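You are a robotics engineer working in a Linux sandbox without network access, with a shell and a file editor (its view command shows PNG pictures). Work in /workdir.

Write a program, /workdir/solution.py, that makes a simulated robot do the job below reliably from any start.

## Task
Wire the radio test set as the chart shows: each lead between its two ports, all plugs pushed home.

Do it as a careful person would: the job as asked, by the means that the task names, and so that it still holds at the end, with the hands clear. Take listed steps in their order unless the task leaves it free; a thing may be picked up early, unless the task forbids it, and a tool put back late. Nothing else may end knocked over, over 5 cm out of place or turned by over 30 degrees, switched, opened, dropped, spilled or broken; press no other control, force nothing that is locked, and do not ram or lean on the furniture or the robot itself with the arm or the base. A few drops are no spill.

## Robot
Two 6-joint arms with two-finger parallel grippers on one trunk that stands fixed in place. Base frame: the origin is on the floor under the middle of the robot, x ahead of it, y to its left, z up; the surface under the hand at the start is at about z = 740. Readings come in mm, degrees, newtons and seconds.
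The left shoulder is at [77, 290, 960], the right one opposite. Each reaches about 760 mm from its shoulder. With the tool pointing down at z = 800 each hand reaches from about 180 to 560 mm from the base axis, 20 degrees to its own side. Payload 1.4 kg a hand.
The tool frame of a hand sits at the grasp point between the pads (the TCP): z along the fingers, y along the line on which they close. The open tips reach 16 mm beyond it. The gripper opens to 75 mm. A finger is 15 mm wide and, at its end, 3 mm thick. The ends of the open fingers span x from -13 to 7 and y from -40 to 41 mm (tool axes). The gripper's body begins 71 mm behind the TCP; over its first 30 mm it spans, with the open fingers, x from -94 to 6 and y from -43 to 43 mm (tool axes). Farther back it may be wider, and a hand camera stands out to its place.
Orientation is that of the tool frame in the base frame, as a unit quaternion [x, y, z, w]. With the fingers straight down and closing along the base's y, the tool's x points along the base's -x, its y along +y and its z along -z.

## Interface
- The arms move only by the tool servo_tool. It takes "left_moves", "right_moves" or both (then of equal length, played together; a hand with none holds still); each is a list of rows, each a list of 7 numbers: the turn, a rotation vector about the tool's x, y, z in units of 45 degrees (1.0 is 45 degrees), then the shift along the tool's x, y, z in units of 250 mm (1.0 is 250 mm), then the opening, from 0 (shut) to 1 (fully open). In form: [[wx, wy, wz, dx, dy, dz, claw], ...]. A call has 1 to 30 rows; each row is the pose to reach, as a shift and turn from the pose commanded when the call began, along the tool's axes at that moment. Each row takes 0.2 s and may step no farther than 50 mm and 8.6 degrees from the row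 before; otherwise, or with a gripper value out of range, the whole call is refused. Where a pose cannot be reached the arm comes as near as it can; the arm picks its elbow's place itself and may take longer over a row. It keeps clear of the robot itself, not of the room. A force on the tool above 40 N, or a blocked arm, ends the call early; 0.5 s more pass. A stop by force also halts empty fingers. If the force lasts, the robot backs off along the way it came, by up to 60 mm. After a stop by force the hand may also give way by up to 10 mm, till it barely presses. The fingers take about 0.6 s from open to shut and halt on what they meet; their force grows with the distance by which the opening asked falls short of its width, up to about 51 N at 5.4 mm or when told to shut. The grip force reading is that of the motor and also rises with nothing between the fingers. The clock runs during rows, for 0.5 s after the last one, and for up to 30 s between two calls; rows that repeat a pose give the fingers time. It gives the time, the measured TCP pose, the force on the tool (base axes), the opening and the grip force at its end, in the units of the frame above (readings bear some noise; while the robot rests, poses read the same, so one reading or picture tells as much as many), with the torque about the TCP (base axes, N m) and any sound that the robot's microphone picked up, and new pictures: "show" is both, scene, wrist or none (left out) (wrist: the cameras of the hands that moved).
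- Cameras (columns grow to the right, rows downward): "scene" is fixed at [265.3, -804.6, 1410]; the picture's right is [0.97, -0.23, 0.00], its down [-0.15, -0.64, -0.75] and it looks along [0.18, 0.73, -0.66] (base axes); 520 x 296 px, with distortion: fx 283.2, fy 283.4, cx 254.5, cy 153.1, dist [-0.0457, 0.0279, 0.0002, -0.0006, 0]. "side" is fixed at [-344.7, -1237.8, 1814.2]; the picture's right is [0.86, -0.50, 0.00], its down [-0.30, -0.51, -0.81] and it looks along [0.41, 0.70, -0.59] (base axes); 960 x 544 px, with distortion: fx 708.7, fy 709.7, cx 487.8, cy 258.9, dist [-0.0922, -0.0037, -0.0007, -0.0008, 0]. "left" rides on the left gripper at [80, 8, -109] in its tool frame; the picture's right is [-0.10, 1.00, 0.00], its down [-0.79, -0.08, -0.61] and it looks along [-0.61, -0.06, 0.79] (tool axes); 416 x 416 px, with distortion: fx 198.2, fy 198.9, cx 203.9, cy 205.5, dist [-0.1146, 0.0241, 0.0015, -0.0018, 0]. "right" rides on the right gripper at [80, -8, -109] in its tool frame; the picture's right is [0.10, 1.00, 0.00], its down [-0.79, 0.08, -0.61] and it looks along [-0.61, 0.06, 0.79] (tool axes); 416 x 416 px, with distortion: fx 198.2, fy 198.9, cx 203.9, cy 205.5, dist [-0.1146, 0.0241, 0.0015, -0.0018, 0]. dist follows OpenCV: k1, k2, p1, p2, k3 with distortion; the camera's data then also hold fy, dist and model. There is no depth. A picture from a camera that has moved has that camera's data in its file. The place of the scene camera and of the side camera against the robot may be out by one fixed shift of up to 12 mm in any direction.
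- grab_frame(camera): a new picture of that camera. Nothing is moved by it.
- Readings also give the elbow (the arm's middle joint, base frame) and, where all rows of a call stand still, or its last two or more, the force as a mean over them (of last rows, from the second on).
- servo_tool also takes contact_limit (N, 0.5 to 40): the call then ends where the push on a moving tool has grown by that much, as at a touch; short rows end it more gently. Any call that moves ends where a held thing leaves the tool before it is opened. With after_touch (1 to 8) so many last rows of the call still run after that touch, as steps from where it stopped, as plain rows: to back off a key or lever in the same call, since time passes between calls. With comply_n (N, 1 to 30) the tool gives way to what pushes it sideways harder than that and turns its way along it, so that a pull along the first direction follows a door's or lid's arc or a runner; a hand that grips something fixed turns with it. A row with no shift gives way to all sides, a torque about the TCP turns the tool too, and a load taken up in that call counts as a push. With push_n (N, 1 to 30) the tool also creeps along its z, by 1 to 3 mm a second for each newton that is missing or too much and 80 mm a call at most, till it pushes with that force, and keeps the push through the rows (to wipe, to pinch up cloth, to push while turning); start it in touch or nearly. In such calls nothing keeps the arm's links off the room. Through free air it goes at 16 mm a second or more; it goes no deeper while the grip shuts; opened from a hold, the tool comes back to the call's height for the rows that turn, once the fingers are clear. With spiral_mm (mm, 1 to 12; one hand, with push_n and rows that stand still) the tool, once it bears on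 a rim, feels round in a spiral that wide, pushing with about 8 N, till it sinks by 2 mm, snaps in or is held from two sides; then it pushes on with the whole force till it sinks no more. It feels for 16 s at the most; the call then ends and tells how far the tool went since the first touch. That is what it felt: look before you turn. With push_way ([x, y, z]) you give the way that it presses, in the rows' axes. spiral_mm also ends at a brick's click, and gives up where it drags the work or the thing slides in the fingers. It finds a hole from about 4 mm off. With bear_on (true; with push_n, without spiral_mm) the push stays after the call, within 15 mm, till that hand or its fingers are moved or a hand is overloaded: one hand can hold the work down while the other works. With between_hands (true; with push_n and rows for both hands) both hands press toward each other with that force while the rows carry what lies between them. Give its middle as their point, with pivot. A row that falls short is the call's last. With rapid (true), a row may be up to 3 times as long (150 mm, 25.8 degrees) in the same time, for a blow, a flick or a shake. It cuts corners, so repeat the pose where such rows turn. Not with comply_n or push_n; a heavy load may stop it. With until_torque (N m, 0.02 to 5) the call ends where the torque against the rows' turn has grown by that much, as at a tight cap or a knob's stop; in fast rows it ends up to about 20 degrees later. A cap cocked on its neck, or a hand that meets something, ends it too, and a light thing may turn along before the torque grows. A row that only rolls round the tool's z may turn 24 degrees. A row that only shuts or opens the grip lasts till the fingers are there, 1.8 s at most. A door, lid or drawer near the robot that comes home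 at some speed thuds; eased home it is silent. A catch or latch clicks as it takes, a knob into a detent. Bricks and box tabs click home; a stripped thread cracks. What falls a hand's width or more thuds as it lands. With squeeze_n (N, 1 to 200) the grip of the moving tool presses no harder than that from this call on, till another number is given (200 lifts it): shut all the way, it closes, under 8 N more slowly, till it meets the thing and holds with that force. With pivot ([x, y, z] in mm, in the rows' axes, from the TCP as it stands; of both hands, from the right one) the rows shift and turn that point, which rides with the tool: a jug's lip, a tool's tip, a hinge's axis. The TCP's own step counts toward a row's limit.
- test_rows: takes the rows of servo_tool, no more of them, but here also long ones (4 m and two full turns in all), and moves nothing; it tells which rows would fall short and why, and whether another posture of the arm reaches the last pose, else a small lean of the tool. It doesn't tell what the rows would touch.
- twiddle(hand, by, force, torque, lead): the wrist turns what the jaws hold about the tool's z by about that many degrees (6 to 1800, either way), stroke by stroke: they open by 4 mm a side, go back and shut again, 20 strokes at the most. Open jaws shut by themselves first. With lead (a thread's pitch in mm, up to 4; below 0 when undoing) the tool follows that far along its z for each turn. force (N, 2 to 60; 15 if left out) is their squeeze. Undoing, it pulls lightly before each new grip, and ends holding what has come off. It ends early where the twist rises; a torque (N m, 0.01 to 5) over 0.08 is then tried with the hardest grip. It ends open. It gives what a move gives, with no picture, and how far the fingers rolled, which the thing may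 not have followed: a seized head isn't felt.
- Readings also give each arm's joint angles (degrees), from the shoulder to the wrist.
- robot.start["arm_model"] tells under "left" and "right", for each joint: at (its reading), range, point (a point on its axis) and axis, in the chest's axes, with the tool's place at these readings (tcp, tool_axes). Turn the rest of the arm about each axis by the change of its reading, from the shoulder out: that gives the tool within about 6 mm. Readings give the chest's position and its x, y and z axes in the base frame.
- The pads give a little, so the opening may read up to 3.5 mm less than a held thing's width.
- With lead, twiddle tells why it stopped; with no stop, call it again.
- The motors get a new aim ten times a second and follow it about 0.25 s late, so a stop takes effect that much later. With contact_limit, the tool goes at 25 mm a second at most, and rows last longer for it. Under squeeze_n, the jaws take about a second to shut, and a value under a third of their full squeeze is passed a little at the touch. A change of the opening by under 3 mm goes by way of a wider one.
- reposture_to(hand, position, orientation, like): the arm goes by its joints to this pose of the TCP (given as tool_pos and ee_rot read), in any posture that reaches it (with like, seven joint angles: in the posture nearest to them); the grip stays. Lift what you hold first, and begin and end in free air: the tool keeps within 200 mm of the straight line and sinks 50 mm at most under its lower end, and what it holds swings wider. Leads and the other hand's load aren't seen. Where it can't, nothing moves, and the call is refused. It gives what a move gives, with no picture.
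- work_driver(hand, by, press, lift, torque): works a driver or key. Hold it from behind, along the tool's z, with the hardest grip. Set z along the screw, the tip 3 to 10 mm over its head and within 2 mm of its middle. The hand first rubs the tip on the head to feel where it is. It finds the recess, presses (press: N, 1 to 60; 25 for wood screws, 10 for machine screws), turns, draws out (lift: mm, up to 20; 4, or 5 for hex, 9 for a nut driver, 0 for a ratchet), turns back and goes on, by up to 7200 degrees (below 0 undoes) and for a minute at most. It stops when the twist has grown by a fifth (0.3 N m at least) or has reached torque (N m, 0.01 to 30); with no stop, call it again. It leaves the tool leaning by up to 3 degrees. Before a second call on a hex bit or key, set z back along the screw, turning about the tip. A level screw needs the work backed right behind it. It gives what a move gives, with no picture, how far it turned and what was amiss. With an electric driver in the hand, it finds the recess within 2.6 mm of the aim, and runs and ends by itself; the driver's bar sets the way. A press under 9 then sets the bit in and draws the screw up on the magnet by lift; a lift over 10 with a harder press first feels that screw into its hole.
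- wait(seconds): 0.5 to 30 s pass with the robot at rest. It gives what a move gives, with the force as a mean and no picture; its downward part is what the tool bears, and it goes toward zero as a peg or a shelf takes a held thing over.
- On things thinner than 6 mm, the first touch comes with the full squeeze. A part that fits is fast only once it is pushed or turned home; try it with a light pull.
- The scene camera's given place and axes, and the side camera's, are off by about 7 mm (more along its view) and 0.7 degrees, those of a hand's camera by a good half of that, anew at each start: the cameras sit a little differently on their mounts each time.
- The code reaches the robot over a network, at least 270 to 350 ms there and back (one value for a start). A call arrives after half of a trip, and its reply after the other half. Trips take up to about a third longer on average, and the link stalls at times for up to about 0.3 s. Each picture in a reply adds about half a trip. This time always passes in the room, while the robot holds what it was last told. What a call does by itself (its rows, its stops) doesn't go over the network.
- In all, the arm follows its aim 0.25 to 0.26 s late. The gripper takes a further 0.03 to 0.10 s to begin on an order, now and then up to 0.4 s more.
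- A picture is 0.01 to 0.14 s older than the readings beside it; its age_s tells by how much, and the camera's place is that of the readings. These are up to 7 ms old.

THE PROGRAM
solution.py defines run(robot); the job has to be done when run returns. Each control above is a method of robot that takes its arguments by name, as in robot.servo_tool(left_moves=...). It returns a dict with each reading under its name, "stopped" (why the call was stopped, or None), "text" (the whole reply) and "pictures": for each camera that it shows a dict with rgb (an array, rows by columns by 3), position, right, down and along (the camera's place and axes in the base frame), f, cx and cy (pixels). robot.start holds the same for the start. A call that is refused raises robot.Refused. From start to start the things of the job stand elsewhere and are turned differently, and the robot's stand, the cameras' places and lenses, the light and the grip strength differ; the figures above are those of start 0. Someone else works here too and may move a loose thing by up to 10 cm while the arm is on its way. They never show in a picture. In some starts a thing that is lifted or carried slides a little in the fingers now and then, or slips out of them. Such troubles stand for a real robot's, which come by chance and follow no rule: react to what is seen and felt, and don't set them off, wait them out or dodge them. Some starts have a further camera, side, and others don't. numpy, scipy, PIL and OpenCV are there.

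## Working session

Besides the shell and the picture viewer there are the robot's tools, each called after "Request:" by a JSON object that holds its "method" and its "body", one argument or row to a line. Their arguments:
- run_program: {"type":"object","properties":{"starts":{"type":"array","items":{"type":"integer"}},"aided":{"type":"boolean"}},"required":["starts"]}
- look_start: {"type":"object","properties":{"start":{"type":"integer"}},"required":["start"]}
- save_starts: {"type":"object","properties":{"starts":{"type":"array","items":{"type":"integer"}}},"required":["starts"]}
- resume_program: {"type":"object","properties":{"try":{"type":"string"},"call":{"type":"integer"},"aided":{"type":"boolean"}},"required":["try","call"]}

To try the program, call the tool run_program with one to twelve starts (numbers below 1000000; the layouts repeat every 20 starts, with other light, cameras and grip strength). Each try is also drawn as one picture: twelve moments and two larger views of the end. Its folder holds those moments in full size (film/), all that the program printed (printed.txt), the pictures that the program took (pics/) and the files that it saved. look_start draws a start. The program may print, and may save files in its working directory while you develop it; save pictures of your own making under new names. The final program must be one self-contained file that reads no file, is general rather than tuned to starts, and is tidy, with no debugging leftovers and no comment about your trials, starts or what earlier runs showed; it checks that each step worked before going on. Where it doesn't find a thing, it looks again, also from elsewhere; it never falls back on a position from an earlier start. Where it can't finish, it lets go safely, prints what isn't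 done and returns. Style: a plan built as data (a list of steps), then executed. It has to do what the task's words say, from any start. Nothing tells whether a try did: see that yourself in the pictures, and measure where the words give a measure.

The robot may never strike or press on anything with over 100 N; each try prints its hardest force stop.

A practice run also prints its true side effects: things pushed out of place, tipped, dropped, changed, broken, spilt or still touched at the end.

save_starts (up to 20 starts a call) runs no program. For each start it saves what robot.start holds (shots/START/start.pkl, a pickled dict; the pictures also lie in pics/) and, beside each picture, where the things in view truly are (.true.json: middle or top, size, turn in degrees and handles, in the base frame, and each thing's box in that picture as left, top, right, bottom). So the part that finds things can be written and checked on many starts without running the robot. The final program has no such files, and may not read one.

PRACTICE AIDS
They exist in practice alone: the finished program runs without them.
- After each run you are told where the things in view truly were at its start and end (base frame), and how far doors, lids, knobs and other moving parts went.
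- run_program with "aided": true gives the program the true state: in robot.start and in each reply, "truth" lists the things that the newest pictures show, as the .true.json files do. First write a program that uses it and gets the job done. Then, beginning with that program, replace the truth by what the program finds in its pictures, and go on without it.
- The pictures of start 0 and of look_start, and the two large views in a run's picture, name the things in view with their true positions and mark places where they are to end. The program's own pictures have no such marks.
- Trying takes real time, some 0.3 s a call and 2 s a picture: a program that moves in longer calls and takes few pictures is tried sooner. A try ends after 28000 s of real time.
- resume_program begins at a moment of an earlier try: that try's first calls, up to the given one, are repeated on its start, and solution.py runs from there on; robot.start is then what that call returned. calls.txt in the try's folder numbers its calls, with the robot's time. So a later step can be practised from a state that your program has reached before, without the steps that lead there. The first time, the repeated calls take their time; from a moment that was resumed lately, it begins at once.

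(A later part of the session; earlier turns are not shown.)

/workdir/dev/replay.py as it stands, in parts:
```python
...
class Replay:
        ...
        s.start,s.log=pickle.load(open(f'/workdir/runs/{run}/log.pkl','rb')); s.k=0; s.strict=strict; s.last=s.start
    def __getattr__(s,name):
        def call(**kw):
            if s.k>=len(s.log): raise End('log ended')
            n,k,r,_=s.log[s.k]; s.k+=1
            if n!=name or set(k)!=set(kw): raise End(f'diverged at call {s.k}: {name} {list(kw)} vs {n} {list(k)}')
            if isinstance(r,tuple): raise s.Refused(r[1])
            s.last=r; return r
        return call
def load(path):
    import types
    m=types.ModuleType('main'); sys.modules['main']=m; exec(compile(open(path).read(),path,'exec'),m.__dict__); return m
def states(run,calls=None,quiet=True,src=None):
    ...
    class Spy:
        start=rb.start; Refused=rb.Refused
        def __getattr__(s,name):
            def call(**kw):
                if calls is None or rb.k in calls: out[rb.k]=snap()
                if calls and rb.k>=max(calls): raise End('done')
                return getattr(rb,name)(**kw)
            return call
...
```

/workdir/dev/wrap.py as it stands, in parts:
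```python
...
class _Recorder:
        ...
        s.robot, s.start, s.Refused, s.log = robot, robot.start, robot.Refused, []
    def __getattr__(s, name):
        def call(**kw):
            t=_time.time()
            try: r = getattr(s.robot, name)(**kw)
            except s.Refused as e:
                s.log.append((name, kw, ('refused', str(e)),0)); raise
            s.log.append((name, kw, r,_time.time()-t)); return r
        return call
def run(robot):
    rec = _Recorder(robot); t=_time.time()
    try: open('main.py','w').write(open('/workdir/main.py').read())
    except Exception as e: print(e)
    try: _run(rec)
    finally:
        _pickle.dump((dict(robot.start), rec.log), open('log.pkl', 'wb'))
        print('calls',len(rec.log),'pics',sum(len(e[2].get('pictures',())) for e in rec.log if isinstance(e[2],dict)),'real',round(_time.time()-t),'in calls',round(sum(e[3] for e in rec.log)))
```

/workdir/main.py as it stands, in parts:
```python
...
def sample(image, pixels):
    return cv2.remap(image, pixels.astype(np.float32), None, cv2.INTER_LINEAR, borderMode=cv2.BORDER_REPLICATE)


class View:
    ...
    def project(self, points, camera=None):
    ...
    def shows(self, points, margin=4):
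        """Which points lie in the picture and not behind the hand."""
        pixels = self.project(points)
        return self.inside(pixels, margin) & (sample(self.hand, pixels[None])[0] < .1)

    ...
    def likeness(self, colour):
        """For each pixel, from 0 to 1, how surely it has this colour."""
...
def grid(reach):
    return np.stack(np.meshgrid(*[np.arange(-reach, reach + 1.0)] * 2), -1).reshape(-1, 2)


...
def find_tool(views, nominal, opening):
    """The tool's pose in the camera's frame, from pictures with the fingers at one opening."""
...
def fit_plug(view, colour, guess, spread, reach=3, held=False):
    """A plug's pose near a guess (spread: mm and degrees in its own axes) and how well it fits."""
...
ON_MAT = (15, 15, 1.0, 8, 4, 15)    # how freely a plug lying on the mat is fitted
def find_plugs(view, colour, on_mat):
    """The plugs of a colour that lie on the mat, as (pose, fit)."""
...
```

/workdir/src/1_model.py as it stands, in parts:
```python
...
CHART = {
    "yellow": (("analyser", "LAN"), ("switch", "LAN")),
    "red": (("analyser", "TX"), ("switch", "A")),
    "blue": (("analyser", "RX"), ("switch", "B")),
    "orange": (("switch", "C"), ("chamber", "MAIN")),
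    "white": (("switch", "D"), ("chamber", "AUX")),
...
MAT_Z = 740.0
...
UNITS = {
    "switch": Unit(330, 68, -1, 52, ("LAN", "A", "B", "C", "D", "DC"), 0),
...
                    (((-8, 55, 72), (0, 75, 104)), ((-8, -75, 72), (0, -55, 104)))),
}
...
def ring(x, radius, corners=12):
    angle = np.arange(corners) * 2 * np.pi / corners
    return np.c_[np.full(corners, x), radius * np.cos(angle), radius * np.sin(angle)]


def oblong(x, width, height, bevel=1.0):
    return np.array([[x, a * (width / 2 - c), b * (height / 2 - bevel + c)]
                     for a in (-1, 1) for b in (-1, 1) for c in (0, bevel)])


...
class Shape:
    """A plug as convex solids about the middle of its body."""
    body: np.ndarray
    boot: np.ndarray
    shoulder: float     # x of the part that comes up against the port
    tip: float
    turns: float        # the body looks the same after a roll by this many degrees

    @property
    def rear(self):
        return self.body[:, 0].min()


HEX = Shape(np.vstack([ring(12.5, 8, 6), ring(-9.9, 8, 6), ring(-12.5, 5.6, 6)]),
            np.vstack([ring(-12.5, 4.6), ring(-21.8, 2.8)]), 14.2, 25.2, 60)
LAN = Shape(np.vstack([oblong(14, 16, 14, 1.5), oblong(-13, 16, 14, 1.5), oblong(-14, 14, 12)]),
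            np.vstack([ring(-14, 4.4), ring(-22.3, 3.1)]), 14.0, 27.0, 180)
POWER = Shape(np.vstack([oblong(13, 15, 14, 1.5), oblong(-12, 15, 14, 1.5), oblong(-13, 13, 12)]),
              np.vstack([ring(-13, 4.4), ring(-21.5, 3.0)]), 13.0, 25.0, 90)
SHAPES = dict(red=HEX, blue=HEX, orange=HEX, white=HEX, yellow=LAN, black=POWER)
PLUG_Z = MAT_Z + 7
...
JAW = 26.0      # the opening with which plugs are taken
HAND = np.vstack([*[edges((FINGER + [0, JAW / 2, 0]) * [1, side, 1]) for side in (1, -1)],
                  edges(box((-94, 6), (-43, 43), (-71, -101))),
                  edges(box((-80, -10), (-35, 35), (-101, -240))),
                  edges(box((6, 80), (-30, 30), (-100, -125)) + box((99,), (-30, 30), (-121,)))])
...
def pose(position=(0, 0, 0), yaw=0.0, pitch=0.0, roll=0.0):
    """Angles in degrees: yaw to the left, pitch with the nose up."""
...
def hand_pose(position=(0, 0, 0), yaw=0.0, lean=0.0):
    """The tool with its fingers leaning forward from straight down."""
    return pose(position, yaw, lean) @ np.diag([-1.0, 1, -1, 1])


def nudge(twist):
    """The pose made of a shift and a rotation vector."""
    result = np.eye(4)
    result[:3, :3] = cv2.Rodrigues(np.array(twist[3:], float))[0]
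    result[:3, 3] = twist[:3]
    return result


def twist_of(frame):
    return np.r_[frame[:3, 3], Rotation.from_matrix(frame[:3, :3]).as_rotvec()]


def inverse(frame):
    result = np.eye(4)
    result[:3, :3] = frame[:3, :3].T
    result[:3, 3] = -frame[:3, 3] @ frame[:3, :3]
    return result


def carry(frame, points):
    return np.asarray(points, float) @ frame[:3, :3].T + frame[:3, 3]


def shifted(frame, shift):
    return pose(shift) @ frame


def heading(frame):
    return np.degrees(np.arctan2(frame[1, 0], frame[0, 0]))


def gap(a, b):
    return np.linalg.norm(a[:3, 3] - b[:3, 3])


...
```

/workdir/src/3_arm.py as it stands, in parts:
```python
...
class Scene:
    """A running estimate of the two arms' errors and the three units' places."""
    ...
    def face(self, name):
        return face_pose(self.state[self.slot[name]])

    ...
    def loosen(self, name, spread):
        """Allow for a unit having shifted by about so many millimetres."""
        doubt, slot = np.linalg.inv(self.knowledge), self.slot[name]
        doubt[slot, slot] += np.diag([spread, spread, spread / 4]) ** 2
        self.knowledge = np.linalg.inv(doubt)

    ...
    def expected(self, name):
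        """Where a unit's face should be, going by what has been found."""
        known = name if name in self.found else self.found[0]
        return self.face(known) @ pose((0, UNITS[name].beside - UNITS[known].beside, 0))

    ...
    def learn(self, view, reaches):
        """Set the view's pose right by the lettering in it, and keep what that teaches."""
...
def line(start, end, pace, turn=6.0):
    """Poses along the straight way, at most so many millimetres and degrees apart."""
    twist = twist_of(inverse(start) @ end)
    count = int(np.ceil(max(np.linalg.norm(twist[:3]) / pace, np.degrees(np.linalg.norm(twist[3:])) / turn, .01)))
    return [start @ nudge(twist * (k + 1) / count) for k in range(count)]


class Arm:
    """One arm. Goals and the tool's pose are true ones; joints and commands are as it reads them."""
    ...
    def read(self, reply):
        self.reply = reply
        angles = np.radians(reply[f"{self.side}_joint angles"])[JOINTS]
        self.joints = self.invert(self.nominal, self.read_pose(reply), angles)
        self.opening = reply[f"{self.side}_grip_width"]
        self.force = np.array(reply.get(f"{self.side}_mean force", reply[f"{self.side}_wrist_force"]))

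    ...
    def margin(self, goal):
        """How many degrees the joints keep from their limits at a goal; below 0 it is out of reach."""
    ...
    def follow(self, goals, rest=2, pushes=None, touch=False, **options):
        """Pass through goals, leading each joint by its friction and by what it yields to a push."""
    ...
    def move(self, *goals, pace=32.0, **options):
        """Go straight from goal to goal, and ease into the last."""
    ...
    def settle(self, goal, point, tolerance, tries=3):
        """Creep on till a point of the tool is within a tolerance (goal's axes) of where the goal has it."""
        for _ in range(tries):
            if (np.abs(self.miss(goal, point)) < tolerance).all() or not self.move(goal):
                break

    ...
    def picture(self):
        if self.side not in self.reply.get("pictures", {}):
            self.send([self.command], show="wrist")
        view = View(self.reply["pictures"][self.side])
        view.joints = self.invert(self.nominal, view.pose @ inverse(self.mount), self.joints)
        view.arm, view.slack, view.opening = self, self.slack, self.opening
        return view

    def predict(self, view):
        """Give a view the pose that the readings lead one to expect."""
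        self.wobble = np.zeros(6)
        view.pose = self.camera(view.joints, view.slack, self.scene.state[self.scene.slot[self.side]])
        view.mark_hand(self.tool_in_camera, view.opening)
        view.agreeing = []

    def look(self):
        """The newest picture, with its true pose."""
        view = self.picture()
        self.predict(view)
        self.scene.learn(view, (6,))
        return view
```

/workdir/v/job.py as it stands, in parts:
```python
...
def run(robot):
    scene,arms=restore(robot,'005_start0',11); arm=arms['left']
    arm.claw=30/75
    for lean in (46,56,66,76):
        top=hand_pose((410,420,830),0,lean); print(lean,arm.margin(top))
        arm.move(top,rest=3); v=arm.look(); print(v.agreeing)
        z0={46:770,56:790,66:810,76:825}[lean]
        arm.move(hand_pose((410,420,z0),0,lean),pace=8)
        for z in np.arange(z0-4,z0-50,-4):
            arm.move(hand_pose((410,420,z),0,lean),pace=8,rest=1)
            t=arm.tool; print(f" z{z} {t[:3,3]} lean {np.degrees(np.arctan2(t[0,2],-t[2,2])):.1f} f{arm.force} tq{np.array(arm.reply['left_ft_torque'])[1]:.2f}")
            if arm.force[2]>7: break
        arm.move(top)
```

```bash
cd /workdir; cat >> src/2_vision.py <<'E'

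class Surroundings:
    """What lies about a loose plug, as seen from above."""

    def __init__(self, view, colour, plug):
        self.view, self.plug = view, plug
        shape, own = SHAPES[colour], view.likeness(colour)
        scale = view.focal[0] / carry(inverse(view.pose), plug[:3, 3])[2]
        self.cable = self.trace_cable(own, plug @ pose((shape.boot[:, 0].min(), 0, -1)))
        body = np.zeros(own.shape, np.uint8)
        for solid in (shape.body, shape.boot):
            cv2.fillConvexPoly(body, cv2.convexHull(self.dots(carry(plug, solid))), 1, shift=4)
        lead = body.copy()
        spine = [carry(plug, (shape.tip - 2, 0, 0)), *[frame[:3, 3] for frame in self.cable]]
        cv2.polylines(lead, [self.dots(spine)], False, 1, max(1, round(5 * scale)), shift=4)
        cv2.fillConvexPoly(lead, cv2.convexHull(self.dots(carry(plug, shape.nose))), 1, shift=4)
        things = (view.likeness("mat") < .35) & (self.widen(lead, 1) == 0) & (view.hand < .5)
        self.low = cv2.morphologyEx(things.astype(np.float32), cv2.MORPH_OPEN, np.ones((2, 2)))
        others = np.max([view.likeness(other) for other in CHART if other not in (colour, "black")], axis=0) > .7
        if colour != "black":
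            others |= view.likeness("black") > .85
        across = (others & (cv2.erode(body, np.ones((3, 3))) > 0)).astype(np.uint8)
        self.covered = across.sum() > 12 * scale ** 2
        thick = (cv2.distanceTransform(self.low.astype(np.uint8), cv2.DIST_L2, 5) > 5.5 * scale).astype(np.uint8)
        self.high = self.low * np.maximum(self.widen(across * self.covered, 22 * scale), self.widen(thick, 8 * scale))
        self.foreign = np.maximum(self.low * (1 - self.widen((own > .5) & (thick == 0), 1)), self.high)

    def dots(self, points):
        return (self.view.project(np.array(points)) * 16).round().astype(np.int32)

    @staticmethod
    def widen(mask, radius):
        size = 2 * round(radius) + 1
        return cv2.dilate(mask.astype(np.uint8), cv2.getStructuringElement(cv2.MORPH_ELLIPSE, (size, size)))

    def trace_cable(self, likeness, frame):
        """Frames along the cable from the plug backwards, 10 mm apart, as far as it is seen."""
        frames = [frame]
        for _ in range(6):
            turns = np.arange(-40, 41, 5)
            ways = [frames[-1] @ pose(yaw=turn) for turn in turns]
            pixels = self.view.project(np.array([carry(way, [(-x, 0, -1) for x in (4, 7, 10, 13)]) for way in ways]))
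            scores = sample(likeness, pixels).mean(1) - np.abs(turns) / 400
            if scores.max() < .3:
                break
            frames.append(ways[scores.argmax()] @ pose((-10, 0, -1 if len(frames) < 4 else 0)))
        return frames

    def area(self, things, frame, back, front, width, height):
        """How many square millimetres of a rectangle on the mat are taken by things, or not seen."""
        xs, ys = np.meshgrid(np.arange(back, front + .1, 1.5), np.linspace(-width / 2, width / 2, int(width / 1.5)))
        points = carry(frame, np.stack([xs, ys, 0 * xs], -1).reshape(-1, 3))
        points[:, 2] = MAT_Z + height
        taken = sample(things, self.view.project(points)[None])[0]
        return 2.25 * np.where(self.view.shows(points), taken, .15).sum()

E
python - <<'E'
p='/workdir/src/1_model.py'; s=open(p).read()
s=s.replace('''    boot: np.ndarray
    shoulder: float     # x of the part that comes up against the port
    tip: float
    turns: float        # the body looks the same after a roll by this many degrees

    @property
    def rear(self):
        return self.body[:, 0].min()
''','''    boot: np.ndarray
    nose: np.ndarray
    shoulder: float     # x of the part that comes up against the port
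    tilt: float         # how far the nose is raised while the tip feels for the port

    @property
    def tip(self):
        return self.nose[:, 0].max()
''')
s=s.replace("ring(-21.8, 2.8)]), 14.2, 25.2, 60)","ring(-21.8, 2.8)]), np.vstack([ring(12.5, 4.5), ring(25.2, 3)]), 14.2, 9)")
s=s.replace("ring(-22.3, 3.1)]), 14.0, 27.0, 180)","ring(-22.3, 3.1)]), np.vstack([oblong(14, 12, 8), oblong(27, 12, 8)]), 14, 4)")
s=s.replace("ring(-21.5, 3.0)]), 13.0, 25.0, 90)","ring(-21.5, 3.0)]), np.vstack([ring(13, 3), ring(25, 3)]), 13, 9)")
open(p,'w').write(s)
E
cat > src/4_job.py <<'E'
# ------------------------------------------------------------------ ways to take a plug

WORK_LEAN = 48.0    # with this lean the camera clears the mat and the fingers clear a unit's face
WORK = hand_pose((-14, 0, 9.6), 0, WORK_LEAN)   # the hand on a plug that it is to plug in
FINGER_SIDE = np.array([(x, 0, z) for z in range(16, -20, -1) for x in np.linspace(-6 - .75 * (16 - z), 6, 12)])
IN_REACH = 8.0      # degrees that the joints must keep from their limits


@dataclass(frozen=True)
class Grip:
    name: tuple
    hand: np.ndarray    # the hand's pose in the plug's frame
    width: float        # of what it takes
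    raised: bool        # whether the fingertips stay above the cables on the mat
    cost: float

    @property
    def final(self):
        return self.name == ("work",)


def grips(around):
    """The ways to take a plug, each with a cost for its awkwardness and for what is in the fingers' way."""
    to_plug = inverse(around.plug)
    spots = [(f"body {x}", pose((x, 0, 0)), 16, abs(x)) for x in (0, 7, -7)] + [("boot", pose((-18, 0, 0)), 7, 25)]
    for k, frame in enumerate(around.cable[1:]):
        frame = to_plug @ frame
        spots.append((f"cable {k}", pose((*frame[:2, 3], 0), heading(frame)), 4.5, 35 + 6 * k))
    ways = [(("work",), pose((-2, 0, 0)), WORK_LEAN, 16, 0, 0)]
    ways += [((name, lean, turn, rise), frame @ pose(yaw=turn), lean, width, rise,
              40 + cost + abs(lean - 15) / 3 + turn / 9 + 5 * rise)
             for name, frame, width, cost in spots for lean in (4, 18, 33, 48) for turn in (0, 180)
             for rise in ((0, 5) if width == 16 and lean == 4 else (0,))]
    found = []
    for name, frame, lean, width, rise, cost in ways:
        hand = hand_pose(lean=lean) @ pose((0, 0, -16))
        side = carry(hand, FINGER_SIDE)
        height = side[:, 2] - side[:, 2].min() + rise
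        for things, top, level, weight in ((around.low, 5, 2.5, 3), (around.high, 20, 12, 3)):
            if (height < top).any():
                xs = side[height < top, 0]
                cost += weight * around.area(things, around.plug @ frame, xs.min() - 2.5, xs.max() + 2.5, width + 18, level)
        hand = shifted(frame @ hand, (0, 0, MAT_Z + 1.4 + rise - PLUG_Z - side[:, 2].min()))
        found.append(Grip(name, hand, width, rise > 0, cost))
    return found


def level(plug):
    return pose((*plug[:2, 3], PLUG_Z), heading(plug))


# ------------------------------------------------------------------ the work

AIMS = ((0, 5), (0, 6), (2.2, 6), (-2.2, 6), (0, 10), (4, 7), (-4, 7))  # to the left of and above a port
PUSHES = (14, 22)   # newtons


class Job:
    def __init__(self, robot):
        self.scene = Scene()
        self.arms = {side: Arm(robot, side, self.scene) for side in ("left", "right")}
        self.parked = set()
        self.loose = {colour: [] for colour in CHART}   # where loose plugs were last seen
        self.crowding = {colour: 0.0 for colour in CHART}

    # -- getting about

    def clearance(self, hand):
        return self.scene.clearance(carry(hand, HAND))

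    def can_go(self, arm, hand, clearance=8.0):
        return self.clearance(hand) > clearance and arm.margin(hand) > IN_REACH

    def arms_for(self, y):
        """The arms, the nearer first; the one at work is preferred."""
        return sorted(self.arms.values(),
                      key=lambda arm: abs(arm.points[0, 1] - y) + 120 * (arm.side in self.parked))

    def travel(self, arm, goal, **options):
        """Move the empty hand, over the units if need be and with the other arm out of the way."""
        for other in self.arms:
            if other != arm.side:
                self.park(other)
        self.parked.discard(arm.side)
        return arm.move(*self.route(arm.tool, goal), **options)

    def route(self, start, goal):
        needed = min(12, self.clearance(start) - 1, self.clearance(goal) - 1)
        for lift in (None, 0, 30, 70, 120):
            way = [start, goal]
            if lift is not None:
                z = max(start[2, 3], goal[2, 3]) + lift
                way[1:1] = [shifted(end, (-.3 * (z - end[2, 3]), 0, z - end[2, 3])) for end in way if z > end[2, 3]]
            if all(self.clearance(hand) > needed for a, b in zip(way, way[1:]) for hand in line(a, b, 12)):
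                break
        return way[1:]

    def park(self, side):
        if side not in self.parked:
            arm = self.arms[side]
            arm.move(*self.route(arm.tool, hand_pose((310, np.sign(arm.points[0, 1]) * 470, 960), 0, 10)), rest=0)
            self.parked.add(side)

    def look_down(self, spot, arms=None):
        """A view from above of a spot on the mat, or None if no hand gets there."""
        for back, z, lean in ((5, 825, 5), (5, 890, 5), (40, 840, 15), (50, 890, 15), (100, 860, 30), (-50, 890, 0)):
            hand = hand_pose((spot[0] - back, spot[1], z), 0, lean)
            for arm in arms or self.arms_for(spot[1]):
                if arm.placed and self.can_go(arm, hand):
                    self.travel(arm, hand, show="wrist")
                    return arm.look()
        return None

    # -- finding things

    def survey(self, side):
        """Find the units, and from them and its own fingers where this hand truly is."""
        arm, scene, out = self.arms[side], self.scene, 1 if side == "left" else -1
        views = []
        for x, y, z, yaw in ((370, 170, 850, 0), (370, 350, 850, -15), (370, 10, 850, 10),
                             (350, 90, 880, 0), (380, 260, 830, -25), (350, 430, 880, 0)):
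            if len(views) >= 3 and arm.placed and ("analyser" if out > 0 else "chamber") in scene.found:
                break
            self.travel(arm, hand_pose((x, out * y - 20, z), out * yaw, 40), rest=3, show="wrist")
            views.append(arm.picture())
            if len(views) == 3:
                arm.tool_in_camera = find_tool(views, arm.tool_in_camera, arm.opening)
            for view in views if len(views) >= 3 else []:
                if view.hand is None or len(view.agreeing) < 2:
                    arm.predict(view)
                    for name in UNITS:
                        if not arm.placed or name not in scene.found:
                            scene.search(view, name, not scene.found)
                    if arm.placed:
                        scene.learn(view, (7, 4))
        arm.claw = JAW
        note(arm, "survey", side, [len(view.agreeing) for view in views], scene.found, scene.state[-9:])  # dev

    def take_stock(self, side):
        """Note the loose plugs on one side of the bench, and how hemmed in they are."""
        arm, out = self.arms[side], 1 if side == "left" else -1
        if not arm.placed:
            return
        for y in (85, 320):
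            x, y, _ = carry(self.scene.expected("switch"), (-120, out * y, 0))
            self.travel(arm, hand_pose((x, y, 880), 0, 10), show="wrist")
            view = arm.look()
            for colour in CHART:
                for plug in self.sightings(view, colour):
                    if all(gap(plug, other) > 25 for other in self.loose[colour]):
                        self.loose[colour].append(plug)
                        self.crowding[colour] += grips(Surroundings(view, colour, plug))[0].cost
        note(arm, "stock", {c: [brief(p) for p in self.loose[c]] + [round(self.crowding[c])] for c in CHART})  # dev

    def sightings(self, view, colour, least=.55):
        """The loose plugs of a lead in a view, the surest first."""
        ports = [port for port in CHART[colour] if port in self.scene.plugged]
        seated = [view.project(carry(self.scene.port(port), (-15, 0, 0))) for port in ports]
        found = sorted(find_plugs(view, colour, self.scene.on_mat), key=lambda each: -each[1])
        view.fits = [round(fit, 2) for _, fit in found]  # dev
        return [level(plug) for plug, fit in found if fit > least
                and all(np.linalg.norm(view.project(plug[:3, 3]) - pixel) > 10 for pixel in seated)][:2 - len(ports)]

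    def pick_out(self, colour, port):
        """Of a lead's loose plugs, the one that goes to this port without crossing the cable."""
        outer = max if port == CHART[colour][0] else min
        return outer(self.loose[colour], key=lambda plug: plug[1, 3], default=None)

    def locate(self, colour, port):
        """Find the plug for a port and what lies about it, searching the mat if it is not where it was."""
        row = self.scene.expected("switch")
        middle = np.mean([self.scene.port(end)[:3, 3] for end in CHART[colour]], axis=0) - (100, 0, 0)
        search = sorted((carry(row, (x, y, 0)) for x in (-70, -200) for y in range(-480, 481, 160)),
                        key=lambda spot: np.linalg.norm(spot - middle))
        count = sum(end not in self.scene.plugged for end in CHART[colour])
        for tries in range(len(search)):
            plug = self.pick_out(colour, port)
            spot = search.pop(0) if plug is None else plug[:3, 3]
            view = self.look_down(spot)
            if view is None:
                self.loose[colour] = []
                continue
            seen = self.sightings(view, colour, .5 if tries < 2 else .38)
            unseen = [old for old in self.loose[colour]
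                      if np.linalg.norm(old[:2, 3] - spot[:2]) > 130 and all(gap(old, new) > 45 for new in seen)]
            self.loose[colour] = (seen + unseen)[:count]
            plug = self.pick_out(colour, port)
            note(view.arm, "locate", len(view.agreeing), view.fits, [brief(p) for p in self.loose[colour]])  # dev
            if any(plug is new for new in seen) and (np.linalg.norm(plug[:2, 3] - spot[:2]) < 70 or tries > 2):
                return Surroundings(view, colour, plug)
        return None

    # -- taking a plug and laying it down

    def arms_at(self, colour, port):
        """The arms that can plug into a port."""
        seat = self.scene.port(port) @ pose((-SHAPES[colour].shoulder, 0, 0))
        return [arm for arm in self.arms_for(seat[1, 3]) if arm.placed
                and min(arm.margin(seat @ pose((x, 0, 0), 0, tilt) @ WORK) for x, tilt in ((8, 0), (-30, 9))) > IN_REACH + 6]

    def choose_grip(self, around, colour, port, tried):
        """The best arm and grip, with the place to move the plug to if it can't be plugged in at once."""
        plugging = self.arms_at(colour, port)
        for grip in sorted(grips(around), key=lambda grip: grip.cost + 60 * tried.count(grip.name)):
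            hand = around.plug @ grip.hand
            for arm in plugging if grip.final else self.arms_for(hand[1, 3]):
                if arm.placed and self.can_go(arm, hand, 3) and self.can_go(arm, self.hover(hand), 3):
                    place = None if grip.final else self.clear_place(around, colour, port, arm, grip, plugging)
                    if grip.final or place is not None:
                        return arm, grip, place
        return None, None, None

    def clear_place(self, around, colour, port, arm, grip, plugging):
        """Where near by a plug would lie free and handy for plugging in."""
        plug, target = around.plug, self.scene.port(port)
        tether = [self.scene.port(end) for end in CHART[colour] if end in self.scene.plugged]
        turn = (heading(target) - heading(plug) + 180) % 360 - 180
        places = []
        for shift in grid(6) * 18:
            for share in (1, .5):
                place = pose(plug[:3, 3] + (*shift, 0), heading(plug) + share * turn)
                if self.scene.room(place[None, :3, 3])[0] < 60 or place[0, 3] < 280 or \
                        any(gap(place, end) > max(265, gap(plug, end)) for end in tether):
                    continue
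                cost = around.area(around.foreign, place, -38, 30, 46, 4) + .5 * np.linalg.norm(shift) + \
                    .15 * gap(place, target) + abs(turn) * (1 - share) / 2
                places.append((cost, place))
        checked = []
        for cost, place in sorted(places, key=lambda each: each[0])[:60]:
            way = line(plug, place, 15, 20)
            if min(self.scene.clearance(np.vstack([carry(each @ grip.hand, HAND), carry(each, (27, 0, 0))]))
                   for each in way) < 2 or arm.margin(place @ grip.hand) < IN_REACH:
                continue
            cost += np.mean([around.area(around.high, each, -20, 25, 30, 10) for each in way])
            cost += 300 * (not any(self.can_go(other, place @ WORK, 5) for other in plugging))
            checked.append((cost, place))
            if len(checked) > 12 and min(cost for cost, _ in checked) < 300:
                break
        return min(checked, key=lambda each: each[0], default=(0, None))[1]

    @staticmethod
    def hover(hand):
        return shifted(hand @ pose((0, 0, -8)), (0, 0, 28))

    def take(self, arm, colour, plug, grip):
        """Close the fingers on a plug. Gives its pose in the tool's frame, or None with the hand clear."""
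        arm.claw = grip.width + 10
        self.travel(arm, self.hover(plug @ grip.hand), show="wrist")
        view = arm.look()
        seen, fit = fit_plug(view, colour, plug, ON_MAT, 10)
        note(arm, "hover", len(view.agreeing), round(fit, 2), rel(plug, seen))  # dev
        if fit < .3:
            return None
        if fit > .45:
            plug = level(seen)
        goal = plug @ grip.hand
        arm.move(shifted(goal, (0, 0, 15)), pace=12)
        arm.settle(shifted(goal, (0, 0, 15)), (0, 0, 16), (3, 1.5, 4), 2)
        for depth in (0, 0, 0) if grip.raised else (-.5, -1.5, -2.5):
            arm.move(shifted(goal, (0, 0, depth)), pace=5, touch=True)
            miss = arm.miss(goal, (0, 0, 16))
            note(arm, "down", miss)  # dev
            if (np.abs(miss) < (3.5, 2.5, 1.2)).all() or arm.force[2] > 9:
                break
        if miss[2] < 3:
            arm.grip(0)
            note(arm, "shut", arm.opening)  # dev
            if grip.width - 5 < arm.opening < grip.width + .8 and arm.opening > .8:
                along, _, up = arm.miss(goal, (0, 0, 16))
                return inverse(grip.hand) @ pose((-along, 0, -up))
        self.let_go(arm, grip.width + 10)
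        return None

    def let_go(self, arm, opening=JAW):
        arm.grip(opening)
        arm.move(shifted(arm.tool @ pose((0, 0, -25)), (0, 0, 22)), pace=14, rest=0)

    def lay_down(self, arm, hand, lift, opening=JAW):
        """Carry what is held to where the hand has this pose, and leave it there."""
        arm.move(shifted(arm.tool, (0, 0, lift)), shifted(hand, (0, 0, 7)), shifted(hand, (0, 0, 1)), pace=10, touch=True)
        self.let_go(arm, opening)

    # -- plugging in

    def in_hand(self, view, colour, held):
        """The plug's pose in the tool's frame as a picture shows it."""
        tool = view.pose @ view.arm.tool_in_camera
        roll = 30 if SHAPES[colour] is HEX and view.opening < 13.4 else 0
        plug, fit = fit_plug(view, colour, tool @ held @ pose(roll=roll), (2, .7, 2.5, 3, 1.5, 1), 5, True)
        along, _, up, _, pitch, _ = twist_of(inverse(tool @ held) @ plug @ pose(roll=-roll))
        note(view.arm, "in hand", view.agreeing.count, round(fit, 2), rel(inverse(WORK), held), rel(tool @ held, plug))  # dev
        return held @ nudge((along, 0, up, 0, pitch, 0)) if fit > .4 else held

    def plug_in(self, arm, colour, port, held):
        """Bring the held plug to its port, feel for the hole and push it home."""
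        shape = SHAPES[colour]

        def goal(depth, left=0.0, up=0.0, tilt=shape.tilt):
            """The hand's pose with the plug's tip so far inside the port."""
            return self.scene.port(port) @ pose((depth, left, up), 0, tilt) @ pose((-shape.tip, 0, 0)) @ inverse(held)

        def tip():
            return carry(inverse(self.scene.port(port)) @ arm.tool @ held, (shape.tip, 0, 0))

        back = np.clip(50 - self.scene.room(arm.tool[None, :3, 3] @ np.eye(3))[0], 0, 15) + 15 * (tip()[0] > -35)
        lifted = shifted(arm.tool @ held @ pose((-back, 0, 0)) @ inverse(held), (0, 0, 12))
        high = shifted(lifted, (-back / 2, 0, max(0, MAT_Z + 62 - lifted[2, 3])))
        arm.move(lifted, *self.route(high, goal(-32, 0, 22)), goal(-13, 0, 5), pace=22, show="wrist") \
            if False else arm.move(lifted, high, *self.route(high, goal(-32, 0, 22)), goal(-13, 0, 5), pace=22, show="wrist")
        for left, up in AIMS:
            if arm.opening < 9:
                return False
            view = arm.look()
            held = self.in_hand(view, colour, held)
            note(arm, "standoff", view.agreeing.count(port[0]), tip())  # dev
            arm.move(goal(-4, left, up), pace=4)
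            arm.settle(goal(-4, left, up), carry(held, (shape.tip, 0, 0)), (3, .8, 2), 2)
            note(arm, "ready", tip())  # dev
            if self.feel_for_port(arm, lambda depth: goal(depth, left, up), tip, up) and \
                    self.push_home(arm, lambda depth, tilt: goal(depth, *tip()[1:] / 2, tilt), shape, port):
                return True
            _, left, up = tip()
            arm.move(goal(-6, left, up), goal(-13, 0, 5), pace=4, show="wrist")
        return False

    @staticmethod
    def feel_for_port(arm, goal, tip, up):
        """Press the tip on the face above the port: the soft wrist lets it slide down till the hole takes it."""
        depths = np.arange(-3, 8.1 + up, 1.5)
        arm.follow([goal(depth) for depth in depths], touch=True)
        note(arm, "probe", tip())  # dev
        if tip()[2] > -2.6:
            return True
        before = tip()[2]
        arm.follow([goal(depths[-1] + more) for more in (2, 4, 6)], touch=True)
        note(arm, "probe", tip())  # dev
        return before - tip()[2] < 1.8

    def push_home(self, arm, goal, shape, port):
        """Level the plug and push till it is heard to snap in."""
        way = (self.scene.port(port) @ pose(pitch=-22))[:3, 0]
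        home = shape.tip - shape.shoulder
        for force in PUSHES:
            start, tilt = gap(arm.tool, goal(home, 0)), shape.tilt * (force == PUSHES[0])
            goals = [goal(home, tilt * share) for share in (.7, .35, 0)] + [goal(home + 3, 0)] * 9 + [goal(home, 0)] * 3
            shares = (0, .1, .2, .4, .6, .8, 1, 1, 1, 1, .7, .4, .1, 0, 0)
            arm.follow(goals, pushes=[way * force * share for share in shares], touch=True, rest=1)
            note(arm, "push", arm.heard, round(start, 1), rel(goal(home, 0), arm.tool))  # dev
            self.scene.loosen(port[0], .3)
            if "snap" in arm.heard:
                return True
            if arm.opening < 9 or gap(arm.tool, goal(home, 0)) > 8:
                break
        return False

    def connect(self, colour, port):
        """Get one plug of a lead into its port."""
        tried = []
        while port not in self.scene.plugged and len(tried) < 8:
            around = self.locate(colour, port)
            if around is None:
                return
            arm, grip, place = self.choose_grip(around, colour, port, tried)
            if grip is None:
                return
            note(arm, "grip", arm.side, grip.name, round(grip.cost), "work", round(grips(around)[0].cost), around.covered, place is not None and brief(place))  # dev
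            tried.append(grip.name)
            held = self.take(arm, colour, around.plug, grip)
            if held is None:
                continue
            self.loose[colour] = [plug for plug in self.loose[colour] if plug is not around.plug]
            if grip.final and self.plug_in(arm, colour, port, held):
                self.scene.plugged.add(port)
                self.let_go(arm)
                return
            if place is None:
                place = level(self.scene.port(port) @ pose((-75, 0, 0)))
            if arm.opening > .8:
                self.lay_down(arm, place @ inverse(held), 0 if grip.final else 7, grip.width + 10)
            else:
                place = level(arm.tool)
                self.let_go(arm)
            self.loose[colour].append(place)

    # -- the plan

    def wiring_steps(self):
        """The leads that lie free come first, and of those the ones farthest from the units."""
        def urgency(colour):
            room = self.scene.room(np.array([plug[:3, 3] for plug in self.loose[colour]] or [(0, 0, 0)])).mean()
            middle = np.mean([self.scene.port(port)[1, 3] for port in CHART[colour]]) - self.scene.face("switch")[1, 3]
            return self.crowding[colour] > 45, middle < 0, -room

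        steps = []
        for colour in sorted(CHART, key=urgency):
            ports = CHART[colour]
            if len(self.loose[colour]) == 2:
                outward = [sign * (self.scene.port(port)[1, 3] - self.pick_out(colour, port)[1, 3])
                           for sign, port in zip((1, -1), ports)]
                first = np.argmin(outward) if min(outward) > -40 else np.argmax(outward)
                ports = ports[first], ports[1 - first]
            steps += [("connect", colour, port) for port in ports]
        return steps

    def inspect(self):
        for y in (320, 78, -78, -320):
            view = self.look_down(carry(self.scene.face("switch"), (-42, y, 0)))
            for colour, ports in CHART.items():
                for port in ports:
                    seat = self.scene.port(port) @ pose((-SHAPES[colour].shoulder, 0, 0))
                    if abs(seat[1, 3] - view.pose[1, 3]) < 80:
                        plug, fit = max((fit_plug(view, colour, seat @ pose(roll=r), (5, .7, .7, 10, 2, 2), 4) for r in (0, 30)), key=lambda e: e[1])
                        note(view.arm, "seat", colour, port, round(fit, 2), rel(seat, plug))  # dev


def run(robot):
    job = Job(robot)
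    for action, *details in [("survey", "left"), ("take_stock", "left"), ("survey", "right"), ("take_stock", "right")]:
        getattr(job, action)(*details)
    for action, *details in job.wiring_steps() + [("inspect",), ("park", "left"), ("park", "right")]:
        note(None, "==", action, *details)  # dev
        getattr(job, action)(*details)
    print("not plugged:", [port for ports in CHART.values() for port in ports if port not in job.scene.plugged], job.scene.popped)
E
python - <<'E'
p='/workdir/src/4_job.py'; s=open(p).read()
s=s.replace('''        arm.move(lifted, *self.route(high, goal(-32, 0, 22)), goal(-13, 0, 5), pace=22, show="wrist") \\
            if False else arm.move''','''        arm.move''').replace("arm.tool[None, :3, 3] @ np.eye(3)","arm.tool[None, :3, 3]").replace("view.agreeing.count, round","round")
open(p,'w').write(s)
E
cat > dev/notes.py <<'E'

# ---- development only: notes
np.set_printoptions(precision=1, suppress=True, linewidth=250, legacy="1.25")
NOTES = []
def rel(a, b):
    t = twist_of(inverse(a) @ b); return np.r_[t[:3], np.degrees(t[3:])]
def brief(p):
    return (round(p[0, 3]), round(p[1, 3]), round(heading(p)))
def note(arm, *what):
    text = " ".join(map(str, what))
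    if arm is not None:
        r = arm.reply
        near = [(x['name'][:3], *map(int, x['centre']), int(x['yaw'] + 90), x.get('tilt')) for x in r.get('truth', []) if 'plug' in x['name']
                and np.linalg.norm(np.array(x['centre']) - arm.tool[:3, 3]) < 45]
        text = f"{getattr(arm.robot, 'count', lambda: 0)()} {r['clock']:.0f}s {arm.side[0]} {text} f{arm.force.round()} {(r.get('stopped') or '')[:70]} {near or ''}"
    NOTES.append(" ".join(text.split()).replace("[ ", "["))
    if SHOW: print(NOTES[-1])
    else:
        with open("notes.txt", "a") as f: f.write(NOTES[-1] + "\n")
SHOW = False
E
cat > build.sh <<'E'
#!/bin/bash
# build.sh [job file] : development build with notes and the recorder; build.sh final : the plain program
cd /workdir
if [ "$1" = final ]; then cat src/1_model.py src/2_vision.py src/3_arm.py src/4_job.py | grep -v '# dev$' > solution.py
else cat src/1_model.py src/2_vision.py src/3_arm.py src/4_job.py dev/notes.py $1 > main.py; cat main.py dev/wrap.py > solution.py; fi
python -c "import solution"
E
python - <<'E'
p='/workdir/dev/wrap.py'; s=open(p).read()
s=s.replace("    def __getattr__(s, name):","    def count(s): return len(s.log)\n    def __getattr__(s, name):")
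s=s.replace("open('main.py','w').write(open('/workdir/main.py').read())","open('main.py','w').write(open('solution.py').read().split('# ---- development only: '+'record')[0])")
open(p,'w').write(s)
p='/workdir/dev/replay.py'; s=open(p).read()
s=s.replace("    def __getattr__(s,name):\n        def call(**kw):\n            if s.k>=","    def count(s): return s.k\n    def __getattr__(s,name):\n        def call(**kw):\n            if s.k>=")
s=s.replace("start=rb.start; Refused=rb.Refused","start=rb.start; Refused=rb.Refused; count=rb.count")
s=s.replace("m.__dict__); return m","m.__dict__); m.SHOW=True; return m")
open(p,'w').write(s)
E
./build.sh; python -m pyflakes main.py 2>/dev/null | head; ls runs/011_start0
```

```text
calls.txt
film
film.png
log.pkl
main.py
pics
printed.txt
solution.py
```

```bash
cd /workdir && ls && ls runs src dev && cat build.sh && wc -l src/*.py && cat src/1_model.py
```

```text
build.sh
dev
main.py
mont.py
pics
runs
shots
solution.py
src
start0
v
dev:
ba0.py
ba1.py
ba2.py
ba3.py
base.py
col0.py
col1.py
dims.py
e1.py
e2.py
e3.py
fing.py
fr0.py
fr1.py
fr2.py
fr3.py
geo0.py
geo1.py
k0.py
lay.py
mont.py
notes.py
plug0.py
reach.py
replay.py
t1.py
vis0.py
wrap.py
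x1.py
x2.py
x3.py
x4.py
x5.py
x5h.py
x6.py
x7.py
x8.py
xhead.py

runs:
002_start0
003_start0
003_start2
004_start0
005_start0
006_start0
007_start0
008_start0
009_start0
010_start0
011_start0
012_start0

src:
1_model.py
2_vision.py
3_arm.py
4_job.py
#!/bin/bash
# build.sh [job file] : development build with notes and the recorder; build.sh final : the plain program
cd /workdir
if [ "$1" = final ]; then cat src/1_model.py src/2_vision.py src/3_arm.py src/4_job.py | grep -v '# dev$' > solution.py
else cat src/1_model.py src/2_vision.py src/3_arm.py src/4_job.py dev/notes.py $1 > main.py; cat main.py dev/wrap.py > solution.py; fi
python -c "import solution"
  204 src/1_model.py
  401 src/2_vision.py
  344 src/3_arm.py
  422 src/4_job.py
 1371 total
"""Wire the radio test set: pick up each plug and push it home in its port.

The arms' readings are some millimetres and degrees out, so the hand cameras lead the work.
The lettering and the ports on the three units tell where a hand really is, and a plug is
located, on the mat, in the fingers or in its port, by fitting its outline to a picture.
Lengths are in mm. A pose is a 4 x 4 matrix; a plug's x points to its tip and its z up.
"""
from dataclasses import dataclass

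import cv2
import numpy as np
from scipy.spatial.transform import Rotation

# ------------------------------------------------------------------ the job

CHART = {
    "yellow": (("analyser", "LAN"), ("switch", "LAN")),
    "red": (("analyser", "TX"), ("switch", "A")),
    "blue": (("analyser", "RX"), ("switch", "B")),
    "orange": (("switch", "C"), ("chamber", "MAIN")),
    "white": (("switch", "D"), ("chamber", "AUX")),
    "black": (("switch", "DC"), ("chamber", "DC")),
}

# ------------------------------------------------------------------ what the things look like

MAT_Z = 740.0
PORT_HEIGHT, LABEL_HEIGHT, LETTER_HEIGHT = 31.0, 53.3, 11.4


@dataclass(frozen=True)
class Unit:
    width: float
    height: float
    ink: int            # 1: light lettering on a dark face, -1: the other way round
    pitch: float
    ports: tuple        # from left to right
    beside: float       # roughly how far to the left of the switch unit it stands
    fittings: tuple = ()    # boxes that stand out from the face

    def offset(self, port):
        """How far to the left of the face's middle a port lies."""
        return ((len(self.ports) - 1) / 2 - self.ports.index(port)) * self.pitch


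UNITS = {
    "switch": Unit(330, 68, -1, 52, ("LAN", "A", "B", "C", "D", "DC"), 0),
    "analyser": Unit(210, 128, 1, 55, ("LAN", "TX", "RX"), 320),
    "chamber": Unit(210, 130, -1, 55, ("MAIN", "AUX", "DC"), -320,
                    (((-8, 55, 72), (0, 75, 104)), ((-8, -75, 72), (0, -55, 104)))),
}


def arc(x, y, rx, ry, start, end):
    angle = np.radians(np.linspace(start, end, 9))
    return list(zip(x + rx * np.cos(angle), y + ry * np.sin(angle)))


GLYPHS = {  # advance and strokes, in letter heights
    "A": (1.05, [[(.14, 0), (.52, 1), (.9, 0)], [(.27, .33), (.77, .33)]]),
    "B": (1.05, [[(.2, 0), (.2, 1)], [(.2, .92), *arc(.6, .72, .22, .2, 90, -90), (.2, .52),
                                      *arc(.62, .3, .26, .22, 90, -90), (.2, .08)]]),
    "C": (1.05, [arc(.55, .5, .39, .43, 35, 325)]),
    "D": (1.05, [[(.2, 0), (.2, 1)], [(.2, .92), *arc(.5, .5, .38, .42, 90, -90), (.2, .08)]]),
    "I": (0.40, [[(.2, 0), (.2, 1)]]),
    "L": (0.89, [[(.2, 1), (.2, .08), (.85, .08)]]),
    "M": (1.21, [[(.19, 0), (.2, 1), (.605, .05), (1.01, 1), (1.02, 0)]]),
    "N": (1.05, [[(.19, 0), (.2, 1), (.85, 0), (.86, 1)]]),
    "R": (1.05, [[(.2, 0), (.2, 1)], [(.2, .92), *arc(.6, .69, .26, .23, 90, -90), (.2, .46)],
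                 [(.58, .46), (.89, 0)]]),
    "T": (0.89, [[(.02, .92), (.87, .92)], [(.445, .92), (.445, 0)]]),
    "U": (1.05, [[(.19, 1), *arc(.52, .38, .33, .31, 180, 360), (.85, 1)]]),
    "X": (0.97, [[(.13, 0), (.82, 1)], [(.15, 1), (.84, 0)]]),
}


def ring(x, radius, corners=12):
    angle = np.arange(corners) * 2 * np.pi / corners
    return np.c_[np.full(corners, x), radius * np.cos(angle), radius * np.sin(angle)]


def oblong(x, width, height, bevel=1.0):
    return np.array([[x, a * (width / 2 - c), b * (height / 2 - bevel + c)]
                     for a in (-1, 1) for b in (-1, 1) for c in (0, bevel)])


@dataclass(frozen=True)
class Shape:
    """A plug as convex solids about the middle of its body."""
    body: np.ndarray
    boot: np.ndarray
    nose: np.ndarray
    shoulder: float     # x of the part that comes up against the port
    tilt: float         # how far the nose is raised while the tip feels for the port

    @property
    def tip(self):
        return self.nose[:, 0].max()


HEX = Shape(np.vstack([ring(12.5, 8, 6), ring(-9.9, 8, 6), ring(-12.5, 5.6, 6)]),
            np.vstack([ring(-12.5, 4.6), ring(-21.8, 2.8)]), np.vstack([ring(12.5, 4.5), ring(25.2, 3)]), 14.2, 9)
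LAN = Shape(np.vstack([oblong(14, 16, 14, 1.5), oblong(-13, 16, 14, 1.5), oblong(-14, 14, 12)]),
            np.vstack([ring(-14, 4.4), ring(-22.3, 3.1)]), np.vstack([oblong(14, 12, 8), oblong(27, 12, 8)]), 14, 4)
POWER = Shape(np.vstack([oblong(13, 15, 14, 1.5), oblong(-12, 15, 14, 1.5), oblong(-13, 13, 12)]),
              np.vstack([ring(-13, 4.4), ring(-21.5, 3.0)]), np.vstack([ring(13, 3), ring(25, 3)]), 13, 9)
SHAPES = dict(red=HEX, blue=HEX, orange=HEX, white=HEX, yellow=LAN, black=POWER)
PLUG_Z = MAT_Z + 7

COLOURS = {  # colour when the mat has its own, and the range of brightness it comes in
    "red": ((186, 52, 48), .55, 1.3),
    "blue": ((50, 94, 172), .55, 1.3),
    "orange": ((206, 128, 44), .6, 1.25),
    "yellow": ((216, 194, 43), .5, 1.25),
    "white": ((212, 213, 211), .7, 1.3),
    "black": ((50, 52, 52), .2, 1.6),
    "mat": ((109, 163, 139), .45, 1.3),
    "beige": ((196, 181, 161), .75, 1.2),
}

# One finger, with y counted outwards from its pad, and the gripper's body (tool axes).
FINGER = np.array([(6, 0, 16), (6, 3, 16), (-6, 0, 16), (-6, 2, 16), (-48, 0, -30), (-88, 0, -50),
                   (-88, 8, -58), (6, 0, -62), (6, 24, -58), (-15, 24, -62)], float)
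FINGERTIP_EDGE = np.array([(-28.5, 0, -14), (-6, 0, 16), (6, 0, 16), (6, 2.7, 16), (6, 5.2, 2)])
PALM = np.array([(x, y, z) for x in (-50, 8) for y in (-46, 46) for z in (-64, -160)], float)


def edges(corners):
    """Points along all the lines between some corners."""
    corners = np.array(corners, float)
    pairs = [(a, b) for k, a in enumerate(corners) for b in corners[:k]]
    return np.vstack([np.linspace(a, b, 7) for a, b in pairs])


def box(xs, ys, zs):
    return [(x, y, z) for x in xs for y in ys for z in zs]


JAW = 26.0      # the opening with which plugs are taken
HAND = np.vstack([*[edges((FINGER + [0, JAW / 2, 0]) * [1, side, 1]) for side in (1, -1)],
                  edges(box((-94, 6), (-43, 43), (-71, -101))),
                  edges(box((-80, -10), (-35, 35), (-101, -240))),
                  edges(box((6, 80), (-30, 30), (-100, -125)) + box((99,), (-30, 30), (-121,)))])

# ------------------------------------------------------------------ poses


def pose(position=(0, 0, 0), yaw=0.0, pitch=0.0, roll=0.0):
    """Angles in degrees: yaw to the left, pitch with the nose up."""
    result = np.eye(4)
    if yaw or pitch or roll:
        result[:3, :3] = Rotation.from_euler("ZYX", [yaw, -pitch, roll], degrees=True).as_matrix()
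    result[:3, 3] = position
    return result


def hand_pose(position=(0, 0, 0), yaw=0.0, lean=0.0):
    """The tool with its fingers leaning forward from straight down."""
    return pose(position, yaw, lean) @ np.diag([-1.0, 1, -1, 1])


def nudge(twist):
    """The pose made of a shift and a rotation vector."""
    result = np.eye(4)
    result[:3, :3] = cv2.Rodrigues(np.array(twist[3:], float))[0]
    result[:3, 3] = twist[:3]
    return result


def twist_of(frame):
    return np.r_[frame[:3, 3], Rotation.from_matrix(frame[:3, :3]).as_rotvec()]


def inverse(frame):
    result = np.eye(4)
    result[:3, :3] = frame[:3, :3].T
    result[:3, 3] = -frame[:3, 3] @ frame[:3, :3]
    return result


def carry(frame, points):
    return np.asarray(points, float) @ frame[:3, :3].T + frame[:3, 3]


def shifted(frame, shift):
    return pose(shift) @ frame


def heading(frame):
    return np.degrees(np.arctan2(frame[1, 0], frame[0, 0]))


def gap(a, b):
    return np.linalg.norm(a[:3, 3] - b[:3, 3])


def slopes(function, at, step):
    """The value of a vector function and its derivatives."""
    value = function(at)
    return value, np.stack([(function(at + d) - value) / d.sum() for d in np.eye(len(at)) * step], -1)


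TWIST_STEP = np.r_[[1e-2] * 3, [1e-4] * 3]
```

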